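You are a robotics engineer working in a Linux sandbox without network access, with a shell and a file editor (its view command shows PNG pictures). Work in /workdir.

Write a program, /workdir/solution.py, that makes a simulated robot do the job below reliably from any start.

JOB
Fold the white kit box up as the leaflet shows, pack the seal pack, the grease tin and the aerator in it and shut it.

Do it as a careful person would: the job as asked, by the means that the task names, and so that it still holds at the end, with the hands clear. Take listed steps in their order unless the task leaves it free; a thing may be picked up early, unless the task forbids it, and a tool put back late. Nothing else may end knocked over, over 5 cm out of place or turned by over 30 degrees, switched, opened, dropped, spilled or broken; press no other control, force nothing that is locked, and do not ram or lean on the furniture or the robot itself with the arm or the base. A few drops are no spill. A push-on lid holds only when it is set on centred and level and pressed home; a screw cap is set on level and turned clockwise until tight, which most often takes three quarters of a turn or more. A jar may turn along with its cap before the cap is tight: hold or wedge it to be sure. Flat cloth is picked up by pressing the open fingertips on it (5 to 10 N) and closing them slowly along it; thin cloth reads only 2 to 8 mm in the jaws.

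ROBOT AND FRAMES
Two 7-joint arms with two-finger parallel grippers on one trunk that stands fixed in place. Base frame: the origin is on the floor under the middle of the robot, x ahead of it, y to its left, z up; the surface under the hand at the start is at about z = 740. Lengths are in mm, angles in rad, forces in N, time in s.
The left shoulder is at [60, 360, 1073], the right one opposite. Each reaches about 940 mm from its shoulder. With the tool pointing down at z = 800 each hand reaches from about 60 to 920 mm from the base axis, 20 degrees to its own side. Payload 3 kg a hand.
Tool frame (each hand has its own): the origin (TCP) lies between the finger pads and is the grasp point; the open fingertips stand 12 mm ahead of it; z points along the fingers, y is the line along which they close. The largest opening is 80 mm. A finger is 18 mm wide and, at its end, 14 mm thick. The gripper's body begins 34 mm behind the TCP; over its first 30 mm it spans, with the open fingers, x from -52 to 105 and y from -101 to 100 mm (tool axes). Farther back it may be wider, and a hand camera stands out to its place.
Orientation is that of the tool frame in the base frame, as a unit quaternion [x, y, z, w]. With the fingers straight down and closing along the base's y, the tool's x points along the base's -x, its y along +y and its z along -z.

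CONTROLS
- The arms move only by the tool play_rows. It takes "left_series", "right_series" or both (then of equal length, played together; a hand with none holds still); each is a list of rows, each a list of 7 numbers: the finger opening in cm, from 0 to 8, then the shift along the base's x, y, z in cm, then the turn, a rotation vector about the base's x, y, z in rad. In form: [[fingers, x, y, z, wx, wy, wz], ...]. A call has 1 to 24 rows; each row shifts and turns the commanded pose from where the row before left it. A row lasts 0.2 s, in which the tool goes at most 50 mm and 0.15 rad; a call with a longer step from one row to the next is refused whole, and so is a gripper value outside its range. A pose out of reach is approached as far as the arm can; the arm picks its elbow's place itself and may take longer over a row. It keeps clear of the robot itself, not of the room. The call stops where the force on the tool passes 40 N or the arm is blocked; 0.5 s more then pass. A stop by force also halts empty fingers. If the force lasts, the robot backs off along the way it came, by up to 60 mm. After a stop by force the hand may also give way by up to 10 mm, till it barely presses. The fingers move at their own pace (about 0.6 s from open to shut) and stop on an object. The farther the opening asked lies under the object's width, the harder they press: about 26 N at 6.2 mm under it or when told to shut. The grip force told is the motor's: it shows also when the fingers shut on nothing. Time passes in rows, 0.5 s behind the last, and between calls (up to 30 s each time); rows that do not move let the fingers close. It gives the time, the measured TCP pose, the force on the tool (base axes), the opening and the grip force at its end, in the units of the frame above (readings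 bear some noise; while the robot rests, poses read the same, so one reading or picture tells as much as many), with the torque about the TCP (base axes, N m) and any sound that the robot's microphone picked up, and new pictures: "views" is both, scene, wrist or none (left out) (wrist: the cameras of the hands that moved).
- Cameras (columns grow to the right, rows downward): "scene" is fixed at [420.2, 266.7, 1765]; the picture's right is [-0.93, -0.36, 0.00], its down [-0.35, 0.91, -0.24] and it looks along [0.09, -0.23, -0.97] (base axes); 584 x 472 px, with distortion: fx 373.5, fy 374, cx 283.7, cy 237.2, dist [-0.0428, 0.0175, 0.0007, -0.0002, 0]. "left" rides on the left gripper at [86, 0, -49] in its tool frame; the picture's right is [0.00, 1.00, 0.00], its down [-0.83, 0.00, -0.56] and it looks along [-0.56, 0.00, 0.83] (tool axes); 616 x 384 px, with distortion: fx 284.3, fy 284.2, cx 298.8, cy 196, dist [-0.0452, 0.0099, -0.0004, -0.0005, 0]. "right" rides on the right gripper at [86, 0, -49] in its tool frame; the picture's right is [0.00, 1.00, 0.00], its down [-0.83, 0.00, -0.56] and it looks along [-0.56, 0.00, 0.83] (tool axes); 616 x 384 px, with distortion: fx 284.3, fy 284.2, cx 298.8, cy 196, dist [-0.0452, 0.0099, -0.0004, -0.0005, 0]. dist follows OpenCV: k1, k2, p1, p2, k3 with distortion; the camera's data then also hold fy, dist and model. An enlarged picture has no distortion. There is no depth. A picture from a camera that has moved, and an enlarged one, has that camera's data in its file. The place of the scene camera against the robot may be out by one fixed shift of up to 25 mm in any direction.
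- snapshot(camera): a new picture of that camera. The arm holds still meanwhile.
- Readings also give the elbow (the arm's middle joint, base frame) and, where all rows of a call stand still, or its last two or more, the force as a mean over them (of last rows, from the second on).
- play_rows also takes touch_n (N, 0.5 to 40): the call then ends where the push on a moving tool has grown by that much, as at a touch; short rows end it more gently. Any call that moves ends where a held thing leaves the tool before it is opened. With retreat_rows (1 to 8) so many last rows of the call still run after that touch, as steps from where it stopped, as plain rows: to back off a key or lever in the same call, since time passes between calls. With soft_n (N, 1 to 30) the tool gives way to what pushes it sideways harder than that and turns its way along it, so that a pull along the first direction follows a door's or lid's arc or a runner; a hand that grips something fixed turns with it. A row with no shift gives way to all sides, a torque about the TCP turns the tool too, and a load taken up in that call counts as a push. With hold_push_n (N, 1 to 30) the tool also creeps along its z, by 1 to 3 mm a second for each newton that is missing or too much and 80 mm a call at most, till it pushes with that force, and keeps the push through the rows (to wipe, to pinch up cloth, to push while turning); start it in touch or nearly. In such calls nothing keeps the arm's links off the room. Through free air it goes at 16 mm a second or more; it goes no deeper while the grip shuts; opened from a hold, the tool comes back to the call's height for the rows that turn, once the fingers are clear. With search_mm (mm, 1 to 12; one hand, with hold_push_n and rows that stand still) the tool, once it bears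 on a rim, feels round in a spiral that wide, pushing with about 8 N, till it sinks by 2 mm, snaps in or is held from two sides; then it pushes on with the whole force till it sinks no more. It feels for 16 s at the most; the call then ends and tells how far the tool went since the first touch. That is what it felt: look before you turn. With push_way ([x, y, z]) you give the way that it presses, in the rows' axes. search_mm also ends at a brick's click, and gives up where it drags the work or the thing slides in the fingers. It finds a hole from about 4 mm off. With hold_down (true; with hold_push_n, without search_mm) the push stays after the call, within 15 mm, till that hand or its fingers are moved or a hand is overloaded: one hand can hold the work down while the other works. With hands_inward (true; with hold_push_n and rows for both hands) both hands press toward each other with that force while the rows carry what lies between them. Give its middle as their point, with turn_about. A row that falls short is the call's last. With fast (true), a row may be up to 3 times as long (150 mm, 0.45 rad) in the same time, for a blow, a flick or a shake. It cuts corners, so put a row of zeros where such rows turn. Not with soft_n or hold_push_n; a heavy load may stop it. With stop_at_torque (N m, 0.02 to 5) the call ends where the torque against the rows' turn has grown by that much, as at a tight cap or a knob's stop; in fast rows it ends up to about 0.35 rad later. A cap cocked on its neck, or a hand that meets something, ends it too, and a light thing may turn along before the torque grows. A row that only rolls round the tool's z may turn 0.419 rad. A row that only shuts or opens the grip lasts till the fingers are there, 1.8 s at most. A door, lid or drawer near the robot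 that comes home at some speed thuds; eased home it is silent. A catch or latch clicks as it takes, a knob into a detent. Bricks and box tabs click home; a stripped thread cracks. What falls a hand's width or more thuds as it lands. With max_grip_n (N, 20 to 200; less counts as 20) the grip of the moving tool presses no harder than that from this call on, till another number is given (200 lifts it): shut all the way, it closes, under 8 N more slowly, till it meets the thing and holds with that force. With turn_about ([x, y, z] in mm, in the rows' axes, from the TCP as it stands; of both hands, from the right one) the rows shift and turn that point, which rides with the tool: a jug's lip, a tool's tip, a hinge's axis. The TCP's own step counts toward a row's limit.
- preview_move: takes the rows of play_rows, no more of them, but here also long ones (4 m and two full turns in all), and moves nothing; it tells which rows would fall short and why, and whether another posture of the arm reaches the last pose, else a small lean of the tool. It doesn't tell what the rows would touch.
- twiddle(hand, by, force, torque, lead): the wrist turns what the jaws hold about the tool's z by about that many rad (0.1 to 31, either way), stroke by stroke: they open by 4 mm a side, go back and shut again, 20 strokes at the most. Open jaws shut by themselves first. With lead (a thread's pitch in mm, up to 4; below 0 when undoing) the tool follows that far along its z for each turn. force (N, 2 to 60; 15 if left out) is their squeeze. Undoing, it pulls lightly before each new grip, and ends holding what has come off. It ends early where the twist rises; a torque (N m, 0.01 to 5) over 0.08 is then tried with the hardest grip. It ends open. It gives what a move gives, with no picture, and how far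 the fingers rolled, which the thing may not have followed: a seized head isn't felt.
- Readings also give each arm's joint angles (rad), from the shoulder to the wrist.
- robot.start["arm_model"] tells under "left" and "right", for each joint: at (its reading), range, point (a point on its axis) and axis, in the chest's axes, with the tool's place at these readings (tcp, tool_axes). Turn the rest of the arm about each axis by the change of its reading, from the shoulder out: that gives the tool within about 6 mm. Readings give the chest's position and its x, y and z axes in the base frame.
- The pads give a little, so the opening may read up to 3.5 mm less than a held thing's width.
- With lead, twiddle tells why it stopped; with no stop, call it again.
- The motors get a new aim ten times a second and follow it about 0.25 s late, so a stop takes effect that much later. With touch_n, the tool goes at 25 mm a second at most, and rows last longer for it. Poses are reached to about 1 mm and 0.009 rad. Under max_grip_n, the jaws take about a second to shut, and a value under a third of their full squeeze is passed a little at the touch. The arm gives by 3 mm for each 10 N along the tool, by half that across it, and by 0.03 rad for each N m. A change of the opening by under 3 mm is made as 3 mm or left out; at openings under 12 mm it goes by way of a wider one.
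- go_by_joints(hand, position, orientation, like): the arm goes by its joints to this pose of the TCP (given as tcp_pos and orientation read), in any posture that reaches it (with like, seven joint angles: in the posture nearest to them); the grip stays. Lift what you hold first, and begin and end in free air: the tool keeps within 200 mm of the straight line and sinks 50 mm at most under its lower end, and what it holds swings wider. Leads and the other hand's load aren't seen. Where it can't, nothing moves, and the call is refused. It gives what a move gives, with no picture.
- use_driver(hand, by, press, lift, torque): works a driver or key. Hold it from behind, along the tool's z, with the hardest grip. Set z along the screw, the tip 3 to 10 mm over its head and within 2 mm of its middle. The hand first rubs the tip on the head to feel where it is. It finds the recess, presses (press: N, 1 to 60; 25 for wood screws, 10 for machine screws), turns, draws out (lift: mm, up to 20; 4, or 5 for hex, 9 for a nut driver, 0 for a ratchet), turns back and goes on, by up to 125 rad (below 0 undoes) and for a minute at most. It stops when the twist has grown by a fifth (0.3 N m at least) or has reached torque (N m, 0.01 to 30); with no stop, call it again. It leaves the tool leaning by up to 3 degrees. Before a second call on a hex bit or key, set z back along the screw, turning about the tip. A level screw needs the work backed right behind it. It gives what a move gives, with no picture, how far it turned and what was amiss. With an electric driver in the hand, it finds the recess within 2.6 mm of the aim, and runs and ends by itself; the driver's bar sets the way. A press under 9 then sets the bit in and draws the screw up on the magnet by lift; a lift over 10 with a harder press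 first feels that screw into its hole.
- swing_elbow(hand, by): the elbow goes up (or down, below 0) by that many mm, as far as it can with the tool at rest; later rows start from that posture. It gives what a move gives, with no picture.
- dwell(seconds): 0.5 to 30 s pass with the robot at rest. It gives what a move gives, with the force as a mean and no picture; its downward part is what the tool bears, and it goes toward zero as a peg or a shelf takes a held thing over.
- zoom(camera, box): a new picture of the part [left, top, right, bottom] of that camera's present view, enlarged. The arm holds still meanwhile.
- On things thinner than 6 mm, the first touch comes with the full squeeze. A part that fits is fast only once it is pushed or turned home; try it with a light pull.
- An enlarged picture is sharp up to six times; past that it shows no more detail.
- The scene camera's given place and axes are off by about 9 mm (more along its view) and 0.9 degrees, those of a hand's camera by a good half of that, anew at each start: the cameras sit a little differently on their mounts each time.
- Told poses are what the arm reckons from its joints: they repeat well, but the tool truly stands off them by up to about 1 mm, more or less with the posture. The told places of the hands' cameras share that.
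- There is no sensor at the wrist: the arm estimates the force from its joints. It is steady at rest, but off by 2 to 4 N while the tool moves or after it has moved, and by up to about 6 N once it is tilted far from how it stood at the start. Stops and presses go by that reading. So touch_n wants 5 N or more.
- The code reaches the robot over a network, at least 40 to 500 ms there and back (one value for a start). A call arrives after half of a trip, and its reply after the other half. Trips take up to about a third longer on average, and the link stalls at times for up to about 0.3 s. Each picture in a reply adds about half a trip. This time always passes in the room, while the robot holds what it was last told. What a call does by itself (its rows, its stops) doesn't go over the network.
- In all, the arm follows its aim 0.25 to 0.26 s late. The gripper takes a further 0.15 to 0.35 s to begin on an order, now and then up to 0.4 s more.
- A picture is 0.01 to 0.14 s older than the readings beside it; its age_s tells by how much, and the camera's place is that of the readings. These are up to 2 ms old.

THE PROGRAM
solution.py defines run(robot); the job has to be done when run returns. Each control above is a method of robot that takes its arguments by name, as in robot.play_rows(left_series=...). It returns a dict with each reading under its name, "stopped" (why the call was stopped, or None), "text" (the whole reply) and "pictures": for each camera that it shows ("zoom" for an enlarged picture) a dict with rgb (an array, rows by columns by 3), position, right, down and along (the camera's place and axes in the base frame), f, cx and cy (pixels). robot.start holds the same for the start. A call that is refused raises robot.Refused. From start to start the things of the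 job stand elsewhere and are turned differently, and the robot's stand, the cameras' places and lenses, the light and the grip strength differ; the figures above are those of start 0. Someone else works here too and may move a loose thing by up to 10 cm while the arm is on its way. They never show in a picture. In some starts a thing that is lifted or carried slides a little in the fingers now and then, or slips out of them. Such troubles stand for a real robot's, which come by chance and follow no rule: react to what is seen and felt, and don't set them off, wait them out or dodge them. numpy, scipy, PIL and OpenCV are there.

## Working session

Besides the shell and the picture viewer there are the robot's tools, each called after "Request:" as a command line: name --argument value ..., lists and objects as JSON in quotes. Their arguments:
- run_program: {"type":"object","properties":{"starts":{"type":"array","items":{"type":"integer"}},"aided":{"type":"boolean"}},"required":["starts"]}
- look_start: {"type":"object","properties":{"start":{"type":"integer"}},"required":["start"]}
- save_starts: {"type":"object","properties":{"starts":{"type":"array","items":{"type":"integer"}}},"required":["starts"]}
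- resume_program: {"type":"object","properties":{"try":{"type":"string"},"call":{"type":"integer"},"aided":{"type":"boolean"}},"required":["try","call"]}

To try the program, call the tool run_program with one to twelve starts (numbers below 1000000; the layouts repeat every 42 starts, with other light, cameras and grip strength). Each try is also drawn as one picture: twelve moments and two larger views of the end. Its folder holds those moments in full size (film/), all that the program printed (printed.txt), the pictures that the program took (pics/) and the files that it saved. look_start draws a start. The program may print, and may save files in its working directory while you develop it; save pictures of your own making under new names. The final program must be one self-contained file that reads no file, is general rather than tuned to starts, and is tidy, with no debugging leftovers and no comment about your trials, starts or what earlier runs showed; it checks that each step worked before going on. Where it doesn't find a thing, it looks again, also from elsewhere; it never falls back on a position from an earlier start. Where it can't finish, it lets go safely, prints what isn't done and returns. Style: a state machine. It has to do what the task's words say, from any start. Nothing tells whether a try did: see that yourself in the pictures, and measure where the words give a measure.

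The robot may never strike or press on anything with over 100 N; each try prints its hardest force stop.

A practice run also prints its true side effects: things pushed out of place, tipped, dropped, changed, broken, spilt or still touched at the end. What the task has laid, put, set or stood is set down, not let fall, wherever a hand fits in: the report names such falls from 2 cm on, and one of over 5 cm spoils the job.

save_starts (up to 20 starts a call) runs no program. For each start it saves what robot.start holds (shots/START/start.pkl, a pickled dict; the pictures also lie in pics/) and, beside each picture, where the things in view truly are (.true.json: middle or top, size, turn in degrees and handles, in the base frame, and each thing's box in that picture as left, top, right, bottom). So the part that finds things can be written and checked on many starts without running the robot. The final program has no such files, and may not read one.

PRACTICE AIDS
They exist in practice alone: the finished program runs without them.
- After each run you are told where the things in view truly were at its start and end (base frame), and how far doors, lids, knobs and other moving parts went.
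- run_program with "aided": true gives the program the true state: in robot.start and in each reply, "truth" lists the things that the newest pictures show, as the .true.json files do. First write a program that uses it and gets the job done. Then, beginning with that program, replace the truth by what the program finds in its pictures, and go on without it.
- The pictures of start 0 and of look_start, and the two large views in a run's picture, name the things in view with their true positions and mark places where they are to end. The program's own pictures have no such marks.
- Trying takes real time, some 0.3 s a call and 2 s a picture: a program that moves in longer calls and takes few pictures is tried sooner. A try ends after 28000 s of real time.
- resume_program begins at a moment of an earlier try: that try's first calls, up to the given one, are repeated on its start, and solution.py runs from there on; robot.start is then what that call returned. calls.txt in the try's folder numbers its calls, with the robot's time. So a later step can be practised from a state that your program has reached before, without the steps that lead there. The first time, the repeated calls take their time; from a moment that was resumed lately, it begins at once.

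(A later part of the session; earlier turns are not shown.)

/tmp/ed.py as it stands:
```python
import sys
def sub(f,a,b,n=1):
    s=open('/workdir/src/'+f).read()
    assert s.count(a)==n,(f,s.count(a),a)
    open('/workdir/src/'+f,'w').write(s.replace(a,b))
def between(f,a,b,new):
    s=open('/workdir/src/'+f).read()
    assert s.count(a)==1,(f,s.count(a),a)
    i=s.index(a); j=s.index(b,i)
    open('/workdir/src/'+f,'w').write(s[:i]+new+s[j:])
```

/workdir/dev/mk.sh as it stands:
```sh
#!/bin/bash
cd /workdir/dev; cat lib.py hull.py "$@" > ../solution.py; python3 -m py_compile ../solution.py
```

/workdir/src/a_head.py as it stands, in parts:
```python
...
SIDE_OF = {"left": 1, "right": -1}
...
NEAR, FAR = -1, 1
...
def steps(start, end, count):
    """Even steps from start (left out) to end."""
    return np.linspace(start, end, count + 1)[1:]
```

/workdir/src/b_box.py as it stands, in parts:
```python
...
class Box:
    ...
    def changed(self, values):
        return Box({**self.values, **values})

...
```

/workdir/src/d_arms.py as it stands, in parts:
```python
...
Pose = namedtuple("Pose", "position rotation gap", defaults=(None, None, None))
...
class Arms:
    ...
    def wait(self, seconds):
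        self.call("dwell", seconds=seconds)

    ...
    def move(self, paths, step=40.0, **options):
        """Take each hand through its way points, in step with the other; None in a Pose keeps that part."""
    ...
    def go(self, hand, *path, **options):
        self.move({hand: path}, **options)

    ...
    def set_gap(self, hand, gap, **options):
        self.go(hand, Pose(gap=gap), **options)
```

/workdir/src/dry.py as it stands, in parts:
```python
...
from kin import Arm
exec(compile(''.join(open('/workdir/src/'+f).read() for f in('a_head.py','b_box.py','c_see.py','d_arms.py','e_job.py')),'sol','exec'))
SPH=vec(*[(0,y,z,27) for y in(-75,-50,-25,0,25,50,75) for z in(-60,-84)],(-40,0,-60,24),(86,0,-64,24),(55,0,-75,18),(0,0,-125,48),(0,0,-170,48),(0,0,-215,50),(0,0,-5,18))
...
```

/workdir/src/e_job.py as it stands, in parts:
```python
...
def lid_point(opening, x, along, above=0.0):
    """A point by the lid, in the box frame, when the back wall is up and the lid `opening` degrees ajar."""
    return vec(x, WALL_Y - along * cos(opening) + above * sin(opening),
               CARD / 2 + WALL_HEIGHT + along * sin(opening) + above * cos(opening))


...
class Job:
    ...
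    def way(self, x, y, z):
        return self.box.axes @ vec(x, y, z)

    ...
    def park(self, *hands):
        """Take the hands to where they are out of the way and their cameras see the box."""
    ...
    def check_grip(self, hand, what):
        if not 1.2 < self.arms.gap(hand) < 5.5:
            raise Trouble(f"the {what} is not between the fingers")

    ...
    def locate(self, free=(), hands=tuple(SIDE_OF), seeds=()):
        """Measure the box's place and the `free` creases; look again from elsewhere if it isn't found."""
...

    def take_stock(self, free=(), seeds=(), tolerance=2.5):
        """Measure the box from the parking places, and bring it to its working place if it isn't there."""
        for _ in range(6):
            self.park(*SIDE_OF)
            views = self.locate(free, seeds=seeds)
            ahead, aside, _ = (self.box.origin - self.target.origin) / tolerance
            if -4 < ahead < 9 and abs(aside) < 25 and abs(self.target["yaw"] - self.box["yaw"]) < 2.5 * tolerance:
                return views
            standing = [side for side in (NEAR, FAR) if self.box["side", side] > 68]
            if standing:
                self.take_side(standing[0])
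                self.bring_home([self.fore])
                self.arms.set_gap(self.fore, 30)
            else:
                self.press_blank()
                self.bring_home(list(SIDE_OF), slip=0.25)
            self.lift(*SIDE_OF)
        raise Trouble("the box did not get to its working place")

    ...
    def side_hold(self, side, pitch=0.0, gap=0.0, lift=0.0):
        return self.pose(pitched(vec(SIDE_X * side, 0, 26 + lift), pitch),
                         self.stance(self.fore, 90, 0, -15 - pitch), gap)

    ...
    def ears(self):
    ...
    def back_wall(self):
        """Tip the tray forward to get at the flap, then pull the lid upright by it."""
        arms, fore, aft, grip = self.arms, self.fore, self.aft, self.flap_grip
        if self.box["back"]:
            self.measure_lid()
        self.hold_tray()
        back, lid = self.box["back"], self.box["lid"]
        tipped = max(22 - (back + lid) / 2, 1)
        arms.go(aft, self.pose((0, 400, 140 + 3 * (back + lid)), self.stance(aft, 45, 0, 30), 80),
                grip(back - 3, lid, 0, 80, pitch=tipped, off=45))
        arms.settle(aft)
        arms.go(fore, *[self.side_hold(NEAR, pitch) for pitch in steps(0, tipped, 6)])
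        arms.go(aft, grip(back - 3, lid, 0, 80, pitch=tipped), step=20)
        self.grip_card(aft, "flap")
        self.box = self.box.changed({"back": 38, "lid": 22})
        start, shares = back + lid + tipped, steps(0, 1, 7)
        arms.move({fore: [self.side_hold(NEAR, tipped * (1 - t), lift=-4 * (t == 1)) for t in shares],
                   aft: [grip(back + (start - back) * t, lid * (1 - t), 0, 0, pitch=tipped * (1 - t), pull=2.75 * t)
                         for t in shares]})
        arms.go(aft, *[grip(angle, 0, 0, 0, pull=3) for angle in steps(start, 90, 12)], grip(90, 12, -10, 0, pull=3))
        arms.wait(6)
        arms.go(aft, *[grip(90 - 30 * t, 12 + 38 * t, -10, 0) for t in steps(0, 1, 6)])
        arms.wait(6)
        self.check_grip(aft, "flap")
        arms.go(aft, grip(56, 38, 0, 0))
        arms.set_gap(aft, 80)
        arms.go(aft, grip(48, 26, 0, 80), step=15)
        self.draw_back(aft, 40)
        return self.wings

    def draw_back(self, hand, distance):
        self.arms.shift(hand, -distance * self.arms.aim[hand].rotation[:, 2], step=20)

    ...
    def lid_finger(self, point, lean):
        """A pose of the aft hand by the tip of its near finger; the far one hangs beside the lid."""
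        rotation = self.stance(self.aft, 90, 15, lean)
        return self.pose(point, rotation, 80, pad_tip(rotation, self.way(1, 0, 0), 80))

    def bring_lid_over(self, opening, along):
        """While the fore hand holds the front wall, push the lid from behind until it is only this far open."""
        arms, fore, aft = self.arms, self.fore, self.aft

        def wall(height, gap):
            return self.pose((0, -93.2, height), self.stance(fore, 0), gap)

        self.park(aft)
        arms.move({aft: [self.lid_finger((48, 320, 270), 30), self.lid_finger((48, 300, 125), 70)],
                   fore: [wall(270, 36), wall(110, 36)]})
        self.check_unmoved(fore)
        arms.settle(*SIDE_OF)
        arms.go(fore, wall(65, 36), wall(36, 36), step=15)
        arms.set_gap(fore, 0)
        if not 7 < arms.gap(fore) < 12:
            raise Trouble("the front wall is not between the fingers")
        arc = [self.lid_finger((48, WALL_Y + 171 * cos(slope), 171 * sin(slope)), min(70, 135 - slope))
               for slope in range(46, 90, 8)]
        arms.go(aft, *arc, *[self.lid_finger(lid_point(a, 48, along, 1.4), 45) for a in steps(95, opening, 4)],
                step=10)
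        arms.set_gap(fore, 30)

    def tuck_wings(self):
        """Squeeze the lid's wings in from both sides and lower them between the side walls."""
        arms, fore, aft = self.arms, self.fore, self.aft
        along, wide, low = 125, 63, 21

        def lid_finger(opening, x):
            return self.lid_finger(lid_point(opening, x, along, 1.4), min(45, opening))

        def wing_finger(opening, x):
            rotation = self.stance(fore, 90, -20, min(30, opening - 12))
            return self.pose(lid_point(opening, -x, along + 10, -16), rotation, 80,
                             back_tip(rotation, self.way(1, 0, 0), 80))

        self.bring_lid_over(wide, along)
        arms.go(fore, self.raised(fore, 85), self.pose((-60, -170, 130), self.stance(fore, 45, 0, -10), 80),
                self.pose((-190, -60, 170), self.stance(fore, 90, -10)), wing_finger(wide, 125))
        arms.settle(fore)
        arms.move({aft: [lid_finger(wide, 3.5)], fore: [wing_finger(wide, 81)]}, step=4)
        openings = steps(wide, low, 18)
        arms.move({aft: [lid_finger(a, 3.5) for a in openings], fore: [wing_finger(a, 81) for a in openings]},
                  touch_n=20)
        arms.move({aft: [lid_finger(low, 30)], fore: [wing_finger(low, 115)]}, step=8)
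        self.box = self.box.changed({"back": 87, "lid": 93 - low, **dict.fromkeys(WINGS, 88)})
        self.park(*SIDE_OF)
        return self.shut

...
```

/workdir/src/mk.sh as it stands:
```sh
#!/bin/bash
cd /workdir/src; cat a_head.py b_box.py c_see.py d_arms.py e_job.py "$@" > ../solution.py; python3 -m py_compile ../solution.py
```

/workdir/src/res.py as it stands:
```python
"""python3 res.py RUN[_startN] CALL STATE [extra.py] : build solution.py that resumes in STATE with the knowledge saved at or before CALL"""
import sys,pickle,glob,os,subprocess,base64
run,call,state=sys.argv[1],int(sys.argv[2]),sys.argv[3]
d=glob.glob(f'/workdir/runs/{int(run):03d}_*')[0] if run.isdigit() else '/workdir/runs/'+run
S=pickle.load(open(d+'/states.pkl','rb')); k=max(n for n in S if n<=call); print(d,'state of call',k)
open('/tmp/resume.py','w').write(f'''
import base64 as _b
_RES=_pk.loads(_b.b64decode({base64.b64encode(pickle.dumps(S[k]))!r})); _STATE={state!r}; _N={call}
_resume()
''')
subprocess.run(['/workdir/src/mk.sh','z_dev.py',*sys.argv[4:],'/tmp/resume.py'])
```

```bash
cd /workdir; for n in 64 60 54; do python3 lg.py 87 -n $n -s back_wall,wings,flap,tuck_wings -g ' (lid|bw)=|LOC' -w 170 | sed 's/ pack@[^ ]*//; s/ tin@[^ ]*//; s/ aerator@[^ ]*//; s/side+=90.0 side-=90.0//; s/ sup.*//; s/x=.*yaw=[0-9.]*//; s/<[a-z_]*:/:/' | head -30; done
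```

```text
== 087_start64 FAIL pack*5 shut*5 tuck_wings*4
= LOCATE  
205 back_wall:1209 F[0 0 0]g2.9 A[0 0 -1] box@622,-90,778/2/22 lid=-2 bw=-3
208 back_wall:1214 F[0 -1 8]g2.9 A[1 -5 -4]g2.9 box@624,-81,743/2/1 lid=10 flap=-2 bw=13
209 back_wall:1217 F[4 0 11]g2.9 A[-2 3 -2]g2.5 box@627,-82,745/1/2 lbe=88 lid=36 wt=84 flap=-13 iw=95 bw=69
210 back_wall:1218 F[3 -1 11]g2.9 A[-2 2 -2]g2.5 lid=34 bw=71
211 back_wall:1219 F[2 -1 6]g2.9 A[1 -1 3]g2.5 lid=53 flap=-10 bw=57
213 back_wall:1222 F[0 -3 8]g2.9 A[1 -1 0]g2.5 box@624,-83,742/1/1 lid=43 flap=-1 bw=52
214 back_wall:1223 F[0 1 7]g2.9 A[0 -1 0] lid=36 bw=49
215 back_wall:1224 F[0 0 6]g2.9 A[-2 -1 0] lbe=86 lid=28 bw=38
216 draw_back:1229 F[1 1 6]g2.9 A[1 0 -1] bw=29 rbe=82
= LOCATE   back=27.5 lid=24.5
220 twist_wing:1260 F[0 1 7]g2.9 A[0 -2 0] lid=22
222 twist_wing:1262 F[0 0 6]g2.9 A[1 -1 1]g2.5 lid=24 bw=27 rw=103
= LOCATE   back=27.5 lid=23.4 wing+=62.1
232 grip_card:754 F[-1 -1 9]g2.9 A[-1 0 0]g2.5 lid=23
= LOCATE   back=27.3 lid=23.5 wing+=62.0 wing-=60.0
243 flap:1284 F[0 0 7]g2.9 A[-1 0 0]g2.9 flap=94 bw=23
245 flap:1287 F[0 0 5]g2.9 A[1 -3 -3]g2.9 lid=26 flap=54 bw=25
246 flap:1290 F[0 0 6]g2.9 A[2 -2 -1]g30.0 lid=23
330 bring_lid_over:1457 F[0 -1 1]g9.2 A[-1 -1 1] lid=41 rbe=87
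331 bring_lid_over:1457 F[0 0 1]g9.2 A[0 1 0] lid=53
333 tuck_wings:1475 F[1 1 1] A[-1 1 0] box@622,-92,741/-1/0 lbe=88 lid=50 flap=44 bw=69
334 tuck_wings:1478 F[-16 -2 3]g76.9 A[16 1 -3] box@622,-100,742/-1/0 lw=98 lid=53 bw=64 rw=89
335 tuck_wings:1480 F[-4 -3 -1] A[2 3 0] box@624,-107,741/-2/0 lid=58 bw=72 rs=92 rbe=89 STOP row 1
337 draw_back:1229 F[-2 0 2] A[0 -2 -2] box@633,-101,741/3/0 lw=84 lid=55 rw=82 rs=89
339 draw_back:1229 F[-1 -1 0] A[0 -1 -1] box@637,-106,741/5/0 lw=60 lid=49 bw=66 rw=62
340 let_go:1536 F[-1 -1 0] A[1 -1 0] lid=40 bw=54 rw=60 rbe=86
341 let_go:1536 F[1 0 1] A[1 0 0] lbe=86 lid=42 bw=52
342 let_go:1539 F[0 -1 1] A[0 -2 2] lbe=82 lid=24 flap=45 bw=28
== 087_start60 OK 
= LOCATE  
228 back_wall:1209 F[0 2 2]g3.0 A[-1 1 0] box@563,-90,778/1/22 lid=-2 bw=-3
231 back_wall:1214 F[-1 2 12]g3.0 A[-2 -2 -1]g3.0 box@565,-81,742/1/1 flap=-2 lid=10 bw=14
232 back_wall:1217 F[3 1 13]g3.0 A[-2 5 -4]g3.0 box@567,-83,745/1/2 flap=-12 lid=26 iw=93 lbe=89 wt=86 bw=78
233 back_wall:1218 F[2 0 12]g3.0 A[-2 4 -4]g3.0 lid=24 bw=80
234 back_wall:1219 F[1 0 9]g3.0 A[1 1 4]g3.0 flap=-9 lid=47 bw=62
236 back_wall:1222 F[0 -2 11]g3.0 A[0 1 3]g3.0 flap=0 lid=38 bw=56
237 back_wall:1223 F[1 0 9]g3.0 A[0 1 -1] box@565,-83,742/1/0 lid=30 bw=54
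238 back_wall:1224 F[0 -1 10]g3.0 A[0 2 0] lid=24 lbe=86 bw=41
239 draw_back:1229 F[2 0 7]g3.0 A[0 1 0] lid=21 bw=34
= LOCATE   back=33.4 lid=22.3
246 twist_wing:1263 F[0 -1 8]g3.0 A[1 2 1]g2.6 bw=33
247 twist_wing:1265 F[0 0 9]g3.0 A[-2 1 0]g2.6 flap=-1 rw=62 bw=34
= LOCATE   back=33.7 lid=21.3 wing+=61.1
256 twist_wing:1262 F[2 1 6]g3.0 A[-3 1 2]g2.6 lw=103 lid=23 lbe=84 bw=32
= LOCATE   back=30.8 lid=23.5 wing+=61.3 wing-=53.7
265 grip_card:754 F[-1 0 8]g3.0 A[-1 2 0]g3.0 flap=1 lid=21
266 flap:1284 F[0 -1 6]g3.0 A[0 1 0]g3.0 flap=94 lid=24 lbe=82 bw=23
268 flap:1287 F[-2 0 7]g3.0 A[0 -1 -2]g3.0 flap=54 lid=28 bw=28
269 flap:1290 F[-2 0 7]g3.0 A[0 0 0]g30.0 lid=22
337 bring_lid_over:1457 F[0 -1 1]g8.9 A[0 2 0] lid=33 iw=95 rbe=87
338 bring_lid_over:1457 F[-1 0 1]g8.9 A[-1 1 1] lid=41
340 tuck_wings:1475 F[-1 0 0] A[-1 1 1] box@563,-95,741/0/0 flap=44 lbe=89 bw=78
341 tuck_wings:1478 F[-16 -1 1]g77.2 A[13 2 -1] lw=98 rw=92 bw=75
342 tuck_wings:1480 F[-11 -1 1]g78.2 A[8 3 1] lw=101 lid=72 ls=92 rw=99 rs=90 rbe=89
343 tuck_wings:1482 F[1 -1 0] A[-2 2 0] box@565,-92,741/-2/0 lw=89 lid=71 rw=88
344 park:749 F[0 1 -1] A[-1 1 -1] bw=87
== 087_start54 OK 
= LOCATE  
223 back_wall:1209 F[1 2 1]g2.8 A[1 0 1] box@522,89,778/179/22 lid=-2 bw=-3
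226 back_wall:1214 F[-4 2 14]g2.8 A[-2 -5 -1]g2.8 box@524,81,742/179/0 flap=-2 lid=10 bw=14
227 back_wall:1217 F[2 2 14]g2.8 A[0 3 -3]g2.8 box@527,82,745/179/2 flap=-11 iw=92 wt=87 lid=19 bw=84 rbe=89
229 back_wall:1219 F[2 2 7]g2.8 A[1 0 7]g2.8 box@525,83,742/179/1 flap=-8 lid=40 bw=69
231 back_wall:1222 F[-1 0 9]g2.8 A[2 -1 0]g2.8 flap=1 lid=32 bw=61
232 back_wall:1223 F[0 1 8]g2.8 A[0 -1 1] lid=26 bw=58
233 back_wall:1224 F[-2 0 12]g2.8 A[1 -3 0] lid=21 bw=44 rbe=87
234 draw_back:1229 F[-1 1 12]g2.8 A[1 -1 -1] lid=18 bw=36
= LOCATE   back=38.4 lid=16.3
= LOCATE   back=40.1 lid=13.9 wing+=59.5
251 twist_wing:1262 F[1 2 7]g2.8 A[-2 0 1]g2.2 flap=-4 rw=103 lid=16 bw=38
256 measure_lid:1236 F[0 1 8]g2.8 A[1 -1 0] bw=37
= LOCATE   back=37.9 lid=14.8 wing+=60.4 wing-=60.0
261 flap:1284 F[1 4 7]g2.8 A[-2 0 1]g2.8 flap=93 lid=19 bw=29 rbe=84
263 flap:1287 F[0 2 7]g2.8 A[0 0 -1]g2.8 flap=54 bw=35
332 bring_lid_over:1457 F[1 0 1]g8.7 A[0 0 1] lid=27 lbe=88
333 bring_lid_over:1457 F[1 -1 1]g8.7 A[-1 1 2] lid=34
335 tuck_wings:1475 F[0 -5 -2] A[-1 0 2] box@522,90,741/180/0 flap=44 bw=84 rbe=89
336 tuck_wings:1478 F[-14 -5 1]g78.4 A[15 0 -1] rw=99 lw=93 bw=81
337 tuck_wings:1480 F[-10 -2 -1] A[11 0 4] box@522,89,744/-178/1 rw=103 lid=71 lw=97
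338 tuck_wings:1482 F[2 -3 1] A[0 -1 0] box@523,88,741/-178/0 rw=88 lid=69 lw=87 lbe=90
339 park:749 F[2 1 1] A[1 -2 0] bw=90
```

```bash
cd /workdir/src; cat > /tmp/p2.py <<'E'
exec(open('/tmp/ed.py').read())
sub('e_job.py','''        """While the fore hand holds the front wall, push the lid from behind until it is only this far open."""''',
'''        """While the fore hand holds the front wall, push the lid from behind until it is only this far open.
        On the way the finger slides down to set the back wall upright, or the wings would land on the ears."""''')
between('e_job.py','''        arms.go(aft, *arc, *[self.lid_finger(lid_point(a, 48''','''        arms.set_gap(fore, 30)

    def tuck_wings''','''        arms.go(aft, *arc, *[self.lid_finger(lid_point(a, 48, along, 1.4), 45) for a in steps(95, 72, 3)],
                self.lid_finger(lid_point(72, 48, 50, 1.4), 38), self.lid_finger(lid_point(72, 48, 2, -1), 32), step=10)
        arms.wait(8)
        arms.go(aft, self.lid_finger(lid_point(opening, 48, along, 1.4), 45), step=10)
''')
between('e_job.py','''        arms.move({aft: [lid_finger(a, 3.5) for a in openings]''','''        self.box = self.box.changed({"back": 87, "lid": 93 - low''','''        with suppress(Trouble):     # if a wing catches, the next look shows it
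            arms.move({aft: [lid_finger(a, 3.5) for a in openings], fore: [wing_finger(a, 81) for a in openings]},
                      touch_n=20)
        arms.move({hand: [Pose(arms.aim[hand].position + self.way(x, 0, 0), gap=80)]
                   for hand, x in ((aft, 27), (fore, -34))}, step=8)
''')
sub('e_job.py','''        self.bring_lid_over(wide, along)
''','''        if self.box["back"] + self.box["lid"] < 90:
            self.take_stock()
        self.bring_lid_over(wide, along)
''')
E
python3 /tmp/p2.py; python3 res.py 087_start64 321 shut
```

```text
/workdir/runs/087_start64 state of call 321
```

Request:
resume_program --try "087_start64" --call 321 --aided true

```text
start 64: the program ran to its end; ended at 1009 s after 164 calls; force stops 0; side effects: none; picture: runs/088_start64/film.png
truly, at the start (base frame, mm): white kit box middle [730.0, -17.0, 741.0], turned 1.0 degrees; seal pack middle [683.0, 434.0, 750.0], turned -172.0 degrees; white kit box inside top [729.0, -16.0, 743.0], turned 1.0 degrees; grease tin middle [866.0, 419.0, 750.0], turned -13.0 degrees; aerator middle [731.0, -414.0, 749.0], turned 75.0 degrees; white kit box left lid wing middle [618.0, 220.0, 741.0], turned to 0.0 degrees (shut 90.0, open 0.0); white kit box left front ear middle [617.0, -142.0, 741.0], turned to -0.0 degrees (shut 90.0, open 0.0); white kit box lid flap middle [722.0, 330.0, 741.0], turned to 0.0 degrees (shut 90.0, open 0.0); white kit box left back ear middle [611.0, 100.0, 741.0], turned to 0.0 degrees (shut 90.0, open 0.0); white kit box lid middle [724.0, 219.0, 741.0], turned to 0.0 degrees (shut 90.0, open 0.0); white kit box inner wall middle [734.0, -192.0, 741.0], turned to 0.0 degrees (shut 90.0, open 0.0); white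 kit box wall top middle [733.0, -165.0, 741.0], turned to -0.0 degrees (shut 90.0, open 0.0); white kit box front wall middle [732.0, -138.0, 741.0], turned to -0.0 degrees (shut 90.0, open 0.0); white kit box left side middle [614.0, -20.0, 741.0], turned to 0.0 degrees (shut 90.0, open 0.0); white kit box back wall middle [727.0, 103.0, 741.0], turned to -0.0 degrees (shut 90.0, open 0.0); white kit box right lid wing middle [830.0, 225.0, 741.0], turned to 0.0 degrees (shut 90.0, open 0.0)
truly, at the end (base frame, mm): white kit box middle [696.0, -70.0, 741.0], turned 20.0 degrees; seal pack middle [685.0, -37.0, 753.0], turned 110.0 degrees; white kit box inside top [696.0, -69.0, 743.0], turned 20.0 degrees; grease tin middle [754.0, -103.0, 753.0], turned -6.0 degrees; aerator middle [679.0, -131.0, 752.0], turned 101.0 degrees; white kit box lid flap middle [663.0, 24.0, 954.0], turned to 1.9 degrees (shut 90.0, open 0.0); white kit box wall top middle [728.0, -158.0, 790.0], turned to 79.4 degrees (shut 90.0, open 0.0); white kit box lid middle [655.0, 46.0, 846.0], turned to 84.2 degrees (shut 90.0, open 0.0); white kit box right lid wing middle [754.0, 83.0, 849.0], turned to -5.9 degrees (shut 90.0, open 0.0); white kit box inner wall middle [727.0, -155.0, 767.0], turned to 99.6 degrees (shut 90.0, open 0.0); white kit box front wall middle [729.0, -161.0, 766.0], turned to 89.5 degrees (shut 90.0, open 0.0); white kit box left front ear middle [669.0, -179.0, 766.0], turned to 89.9 degrees (shut 90.0, open 0.0); white kit box left lid wing middle [555.0, 12.0, 849.0], turned to -5.9 degrees (shut 90.0, open 0.0); white kit box left side middle [610.0, -101.0, 766.0], turned to 88.5 degrees (shut 90.0, open 0.0); white kit box right side middle [783.0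, -39.0, 766.0], turned to 88.5 degrees (shut 90.0, open 0.0); white kit box right back ear middle [725.0, 45.0, 766.0], turned to 79.0 degrees (shut 90.0, open 0.0)
truly, parts that move: white kit box left lid wing turns from 90 (shut) to 0 (open) degrees: 0 at the start, -31.7 to 102.8 on the way, -5.9 at the end; white kit box left front ear turns from 90 (shut) to 0 (open) degrees: -0 at the start, -7.6 to 134.8 on the way, 89.9 at the end; white kit box lid flap turns from 90 (shut) to 0 (open) degrees: 0 at the start, -13.2 to 94.1 on the way, 1.9 at the end; white kit box left back ear turns from 90 (shut) to 0 (open) degrees: 0 at the start, -7.9 to 134.3 on the way, 79.1 at the end; white kit box lid turns from 90 (shut) to 0 (open) degrees: 0 at the start, -1.6 to 134.7 on the way, 84.2 at the end; white kit box inner wall turns from 90 (shut) to 0 (open) degrees: 0 at the start, 0 to 108.6 on the way, 99.6 at the end; white kit box wall top turns from 90 (shut) to 0 (open) degrees: -0 at the start, -0 to 96.3 on the way, 79.4 at the end; white kit box front wall turns from 90 (shut) to 0 (open) degrees: -0 at the start, -0 to 91.3 on the way, 89.5 at the end
```

```bash
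cd /workdir; python3 lg.py 88 -g . -w 250 | sed 's/ pack@[^ ]*//; s/ tin@[^ ]*//; s/ aerator@[^ ]*//; s/side+=90.0 side-=90.0//' | cut -c1-170 | head -50
```

```text
== 088_start64 FAIL shut*7 tuck_wings*6
>> shut at 321 clock 596.0
322 look_over<shut:783 F[0 0 -1] A[0 0 -1] box@623,-83,741/2/0 flap=54 rw=60 wt=84 lid=23 lw=60 iw=95 fw=89 rfe=90 lfe=90 rs=89 ls=90
= LOCATE x=624.3 y=-84.2 yaw=1.8  back=26.2 lid=20.2 wing+=59.5 wing-=57.7 flap=100.0 sup 264 0.64 err [-1.2 1.2] 0.2
>> tuck_wings at 324 clock 597.2
325 park<take_stock:749 F[1 -1 1] A[0 -1 0] bw=26 rbe=81 lbe=83
= LOCATE x=624.3 y=-87.2 yaw=1.9  back=26.2 lid=20.2 wing+=59.5 wing-=57.7 flap=100.0 sup 162 0.45 err [-1.2 4.2] 0.1
328 park<bring_lid_over:749 F[0 -2 1] A[0 -1 0]
329 bring_lid_over<tuck_wings:1448 F[1 0 1]g36.3 A[0 -2 -2]
331 bring_lid_over<tuck_wings:1452 F[0 -1 1]g36.3 A[0 -1 -2]
332 bring_lid_over<tuck_wings:1453 F[1 0 1]g9.0 A[0 -1 -2] box@623,-87,742/2/0
333 bring_lid_over<tuck_wings:1458 F[0 -1 4]g9.0 A[-3 -1 -1] lid=41 rbe=87
334 bring_lid_over<tuck_wings:1458 F[-1 -10 2]g9.1 A[0 11 17] box@625,-93,741/1/0 lid=106 iw=97 rbe=82
335 bring_lid_over<tuck_wings:1460 F[-3 -12 2]g9.1 A[1 12 16] lid=108 bw=24
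336 bring_lid_over<tuck_wings:1461 F[0 0 1]g9.1 A[-1 0 -1] box@623,-87,742/2/0 flap=16 lid=76 rbe=86
337 bring_lid_over<tuck_wings:1462 F[0 0 0]g30.1 A[-1 0 -1]
338 tuck_wings:1480 F[-1 0 1] A[-2 0 0] lid=78 bw=47 lbe=86
339 tuck_wings:1483 F[-23 -1 5]g75.3 A[20 0 0] rw=75 lw=75 rs=92 ls=92 bw=46 rbe=88 lbe=88
340 tuck_wings:1486 F[-5 0 4] A[0 1 1] box@629,-92,741/2/0 rw=55 lid=99 lw=55 STOP row 15 (right hand): the force on the tool changed by as much as was asked
341 tuck_wings:1488 F[0 1 0] A[-2 -1 0] rw=54 lid=96 lw=54
342 park<tuck_wings:749 F[1 0 0] A[0 -3 1] lid=68 bw=39
343 park<tuck_wings:751 F[0 1 0] A[-2 -2 1]
>> shut at 343 clock 651.9
344 look_over<shut:783 F[0 -1 0] A[-2 -1 -1]
= LOCATE x=629.3 y=-93.0 yaw=1.3  back=37.3 lid=68.7 wing+=53.0 wing-=53.8 flap=17.5 sup 236 0.60 err [0.7 0.] -0.3
>> tuck_wings at 346 clock 655.3
347 park<bring_lid_over:749 F[1 0 0] A[0 -2 1]
348 bring_lid_over<tuck_wings:1448 F[0 -2 0]g36.1 A[-1 -1 -1]
350 bring_lid_over<tuck_wings:1452 F[1 -1 1]g36.1 A[-1 -1 0]
351 bring_lid_over<tuck_wings:1453 F[1 -1 1]g9.0 A[-1 -1 0] wt=82
352 bring_lid_over<tuck_wings:1458 F[0 0 0]g9.0 A[0 -1 0]
353 bring_lid_over<tuck_wings:1458 F[-2 -5 2]g9.0 A[1 7 6] box@630,-96,741/1/0 lid=126 bw=6 rbe=83
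354 bring_lid_over<tuck_wings:1460 F[0 -6 0]g9.0 A[0 6 6] rw=52
355 bring_lid_over<tuck_wings:1461 F[1 -1 1]g9.0 A[0 -2 1] box@631,-93,742/1/0 flap=-5 lid=96 rs=89 ls=89
356 bring_lid_over<tuck_wings:1462 F[1 -1 1]g30.0 A[0 -2 1]
357 tuck_wings:1480 F[-1 0 1] A[0 -1 0] lw=52 bw=30 lbe=84
358 tuck_wings:1483 F[-15 -1 4]g77.1 A[14 -3 -1] box@623,-93,742/-1/0 rw=69 lid=98 bw=28
359 tuck_wings:1486 F[1 -2 -1] A[-2 -1 5] box@629,-100,742/-5/0 rw=14 lid=116 lw=14 STOP row 17 (left hand): the force on the tool changed by as much as was asked
360 tuck_wings:1488 F[0 -1 1] A[-2 -1 0] rw=26 lid=112 lw=24
361 park<tuck_wings:749 F[-1 0 2] A[-2 -1 -1] lid=80 bw=23 lbe=81
>> shut at 361 clock 709.2
362 look_over<shut:783 F[0 -2 0] A[2 0 0] rbe=81
= LOCATE x=631.2 y=-100.4 yaw=-4.6  back=21.9 lid=80.3 wing+=28.7 wing-=26.9 flap=100.0 sup 238 0.57 err [-1.2 0.3] -0.4
>> tuck_wings at 364 clock 712.6
365 park<bring_lid_over:749 F[1 -1 0] A[-1 0 0]
366 bring_lid_over<tuck_wings:1448 F[1 1 1]g35.6 A[-2 -2 -2]
368 bring_lid_over<tuck_wings:1452 F[0 -2 1]g35.6 A[-2 -2 -2]
369 bring_lid_over<tuck_wings:1453 F[0 -2 2]g9.1 A[-2 -2 -2] iw=98
370 bring_lid_over<tuck_wings:1458 F[0 -2 1]g9.0 A[-2 0 -1]
371 bring_lid_over<tuck_wings:1458 F[-1 -2 1]g9.0 A[-1 0 8] lid=133 bw=0 rbe=83
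```

```bash
cd /workdir/src; grep -n "def bring_lid_over" -A26 e_job.py | tail -12; cat > /tmp/p3.py <<'E'
exec(open('/tmp/ed.py').read())
sub('e_job.py','''        """While the fore hand holds the front wall, push the lid from behind until it is only this far open.
        On the way the finger slides down to set the back wall upright, or the wings would land on the ears."""''','''        """While the fore hand holds the front wall, push the lid from behind until it is only this far open."""''')
between('e_job.py','''        arms.go(aft, *arc, *[self.lid_finger(lid_point(a, 48''','''        arms.set_gap(fore, 30)

    def tuck_wings''','''        arms.go(aft, *arc, *[self.lid_finger(lid_point(a, 48, along, 1.4), 45) for a in steps(95, opening, 4)],
                step=10)
''')
sub('e_job.py','''        if self.box["back"] + self.box["lid"] < 90:
            self.take_stock()
''','''        if self.box["back"] + self.box["lid"] < 90 and not self.in_place(3):
            self.take_stock()
''')
between('e_job.py','''    def take_stock(self''','''            standing = [side''','''    def in_place(self, tolerance):
        ahead, aside, _ = (self.box.origin - self.target.origin) / tolerance
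        return -4 < ahead < 9 and abs(aside) < 25 and abs(self.target["yaw"] - self.box["yaw"]) < 2.5 * tolerance

    def take_stock(self, free=(), seeds=(), tolerance=2.5):
        """Measure the box from the parking places, and bring it to its working place if it isn't there."""
        for _ in range(6):
            self.park(*SIDE_OF)
            views = self.locate(free, seeds=seeds)
            if self.in_place(tolerance):
                return views
''')
between('e_job.py','''        arms.go(aft, *[grip(angle, 0, 0, 0, pull=3) for angle in steps(start, 90, 12)]''','''        self.draw_back(aft, 40)
        return self.wings''','''        arms.go(aft, *[grip(angle, 0, 0, 0, pull=3) for angle in steps(start, 90, 12)], grip(90, 10, -10, 0, pull=4))
        arms.move({fore: [self.side_hold(NEAR, lift=-7)], aft: [grip(90, 20, -18, 0, pull=8)]}, step=8)
        arms.wait(8)
        arms.move({fore: [self.side_hold(NEAR, lift=-4)],
                   aft: [grip(90 - 22 * t, 20 + 20 * t, -18 + 8 * t, 0) for t in steps(0, 1, 6)]})
        arms.wait(4)
        self.check_grip(aft, "flap")
        arms.go(aft, grip(60, 28, 0, 0))
        arms.set_gap(aft, 80)
        arms.go(aft, grip(54, 18, 0, 80), step=15)
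''')
sub('e_job.py','self.box = self.box.changed({"back": 38, "lid": 22})','self.box = self.box.changed({"back": 45, "lid": 12})')
E
python3 /tmp/p3.py; cat dry.py | head -70; grep -n "^>> back_wall" ../runs/087_start{64,54}/log.txt
```

```text
815-        if not 7 < arms.gap(fore) < 12:
816-            raise Trouble("the front wall is not between the fingers")
817-        arc = [self.lid_finger((48, WALL_Y + 171 * cos(slope), 171 * sin(slope)), min(70, 135 - slope))
818-               for slope in range(46, 90, 8)]
819-        arms.go(aft, *arc, *[self.lid_finger(lid_point(a, 48, along, 1.4), 45) for a in steps(95, 72, 3)],
820-                self.lid_finger(lid_point(72, 48, 50, 1.4), 38), self.lid_finger(lid_point(72, 48, 2, -1), 32), step=10)
821-        arms.wait(8)
822-        arms.go(aft, self.lid_finger(lid_point(opening, 48, along, 1.4), 45), step=10)
823-        arms.set_gap(fore, 30)
824-
825-    def tuck_wings(self):
826-        """Squeeze the lid's wings in from both sides and lower them between the side walls."""
import sys,pickle,numpy as np,os,inspect
from scipy.spatial.transform import Rotation as Rot
sys.path.insert(0,'/workdir/dev'); os.chdir('/tmp')
from kin import Arm
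exec(compile(''.join(open('/workdir/src/'+f).read() for f in('a_head.py','b_box.py','c_see.py','d_arms.py','e_job.py')),'sol','exec'))
SPH=vec(*[(0,y,z,27) for y in(-75,-50,-25,0,25,50,75) for z in(-60,-84)],(-40,0,-60,24),(86,0,-64,24),(55,0,-75,18),(0,0,-125,48),(0,0,-170,48),(0,0,-215,50),(0,0,-5,18))
def hull(arm,p,R):
    pts=p+SPH[:,:3]@R.T; w=p-R[:,2]*207; j=arm.P[4]; el=arm.P[3]; u=-arm.Ax[4]*np.sign(-arm.Ax[4]@(el-j)); b=arm.Ax[5]
    a=[(w+j)/2,j,j+45*b,j+85*b,j+85*b+60*u,j+75*b+120*u,j+35*b+180*u,j+240*u,j+(el-j)*.8,el]
    return np.vstack([pts,a]),np.r_[SPH[:,3],[52,52,52,48,40,40,48,58,60,70]]
class Fake:
    global MG; MG=np.r_[np.full(17,-8),[28]*3,0,[28]*10]
    class Refused(Exception): pass
    def __init__(s):
        s.start=pickle.load(open('/workdir/shots/24/start.pkl','rb')); s.st=dict(s.start); s.st['text']=''; s.st['stopped']=None; s.st['heard']='click'; s.n=0; s.arm={h:Arm(s.start,h) for h in SIDE_OF}; s.out={}
    def play_rows(s,left_series=None,right_series=None,**k):
        s.n+=1; fs=[f for f in inspect.stack(0)[1:] if isinstance(f.frame.f_locals.get('self'),Job) and f.function not in('park','lift','draw_back')]; tag=f'{fs[0].function}:{fs[0].lineno}' if fs else 'x'
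        o=s.out.setdefault(tag,[1e9,None,0,9,''])
        for i in range(len(left_series or right_series)):
            hs=[]
            for h,r in(('left',left_series),('right',right_series)):
                if r:
                    r=np.array(r[i]); assert np.linalg.norm(r[1:4])<=5.001 and np.linalg.norm(r[4:])<=0.1501 and 0<=r[0]<=8,(tag,r)
                    s.st[h+'_tcp_pos']=list(np.array(s.st[h+'_tcp_pos'])+10*r[1:4]); s.st[h+'_finger_gap']=max(r[0]*10,s.w)
                    s.st[h+'_orientation']=list((Rot.from_rotvec(r[4:])*Rot.from_quat(s.st[h+'_orientation'])).as_quat())
                p,R=np.array(s.st[h+'_tcp_pos']),Rot.from_quat(s.st[h+'_orientation']).as_matrix()
                if r is not None or not hasattr(s.arm[h],'P'):
                    e,m,j=s.arm[h].track(p,R,6); o[2]=max(o[2],e)
                    if m<o[3]: o[3]=m; o[4]=f'{h[0]}{j}'
                hs.append(hull(s.arm[h],p,R))
            D=np.linalg.norm(hs[0][0][:,None]-hs[1][0][None],axis=2)-hs[0][1][:,None]-hs[1][1][None]
            D=D-np.maximum(MG[:,None],MG[None])
            if D.min()<o[0]: o[0]=D.min(); o[1]=tuple(int(x) for x in np.unravel_index(D.argmin(),D.shape))
        if os.environ.get('Q') and os.environ['Q'] in tag: print(tag,np.round(s.arm['left'].q,2),np.round(s.arm['right'].q,2))
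        return dict(s.st)
    def dwell(s,**k): return dict(s.st)
    w=2.5
Job.locate=Job.check_unmoved=lambda *a,**k:[None]
cover=lambda v,b:-b['front']; support=lambda *a:(0,0); Job.look_over=(lambda f:f)(Job.look_over)
Job.check_grip=lambda *a:None
Job.lock_inner_wall=(lambda f:lambda s:(setattr(s.arms.robot,"w",9.3),f(s),setattr(s.arms.robot,"w",2.5)))(Job.lock_inner_wall)
Arms.view=Arms.straighten=lambda *a:None
Job.sight=lambda *a:0
LIM=float(sys.argv[1])
for at in [tuple(map(float,a.split(','))) for a in sys.argv[2:]]:
    f=Fake(); j=Job(f); j.box=Box(dict(zip(PLACE,at))); sg=SIDE_OF[j.fore]; j.target=j.box
    class P: points=np.array([[[2000.,0]]]); top=np.zeros((1,1),bool); tall=top; edge=0
    j.plan=P; j.items={n:Item(n,vec(*p),h,30) for n,p,h in(('seal pack',(560,450),30),('grease tin',(700,450),None),('aerator',(600,-450),None))}
    for x,y,z,spin,lean in SURVEY_POSES: j.arms.move({hand:[Pose(vec(x,y*side,z),upright(hand,spin,lean),80)] for hand,side in SIDE_OF.items()})
    j.calibration_views(); bc=Job.break_crease; j.break_crease=lambda side: bc(j,side) or True
    for st in(j.sides,j.ears,j.front_wall,j.back_wall,j.wings,j.flap): st()
    for n in ITEMS: f.w=ITEMS[n].width; j.pack()
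    f.w=2.5
    for st in(j.shut,j.tuck_wings,j.shut,j.tuck_flap,j.shut): (setattr(f,"w",9.3),st())
    out={}
    for t,o in f.out.items():
        k=t.split(':')[0]; p=out.setdefault(k,[1e9,None,0,9,'']); 
        if o[0]<p[0]: p[:2]=o[0],f'{t[-4:]}{o[1]}'.replace(' ','')
        p[2]=max(p[2],o[2])
        if o[3]<p[3]: p[3:]=o[3:]
    f.out=out
    print(at,'calls',f.n,'; '.join(f'{t}'+(f' {o[0]:.0f}@{o[1]}' if o[0]<LIM else '')+(f' ERR {o[2]:.0f}' if o[2]>3 else '')+(f' {o[4]} {o[3]:.2f}' if o[3]<0.05 else '') for t,o in f.out.items() if o[0]<LIM or o[2]>3 or o[3]<0.05),flush=True)
../runs/087_start64/log.txt:183:>> back_wall at 195 clock 331.2
../runs/087_start54/log.txt:203:>> back_wall at 213 clock 354.1
```

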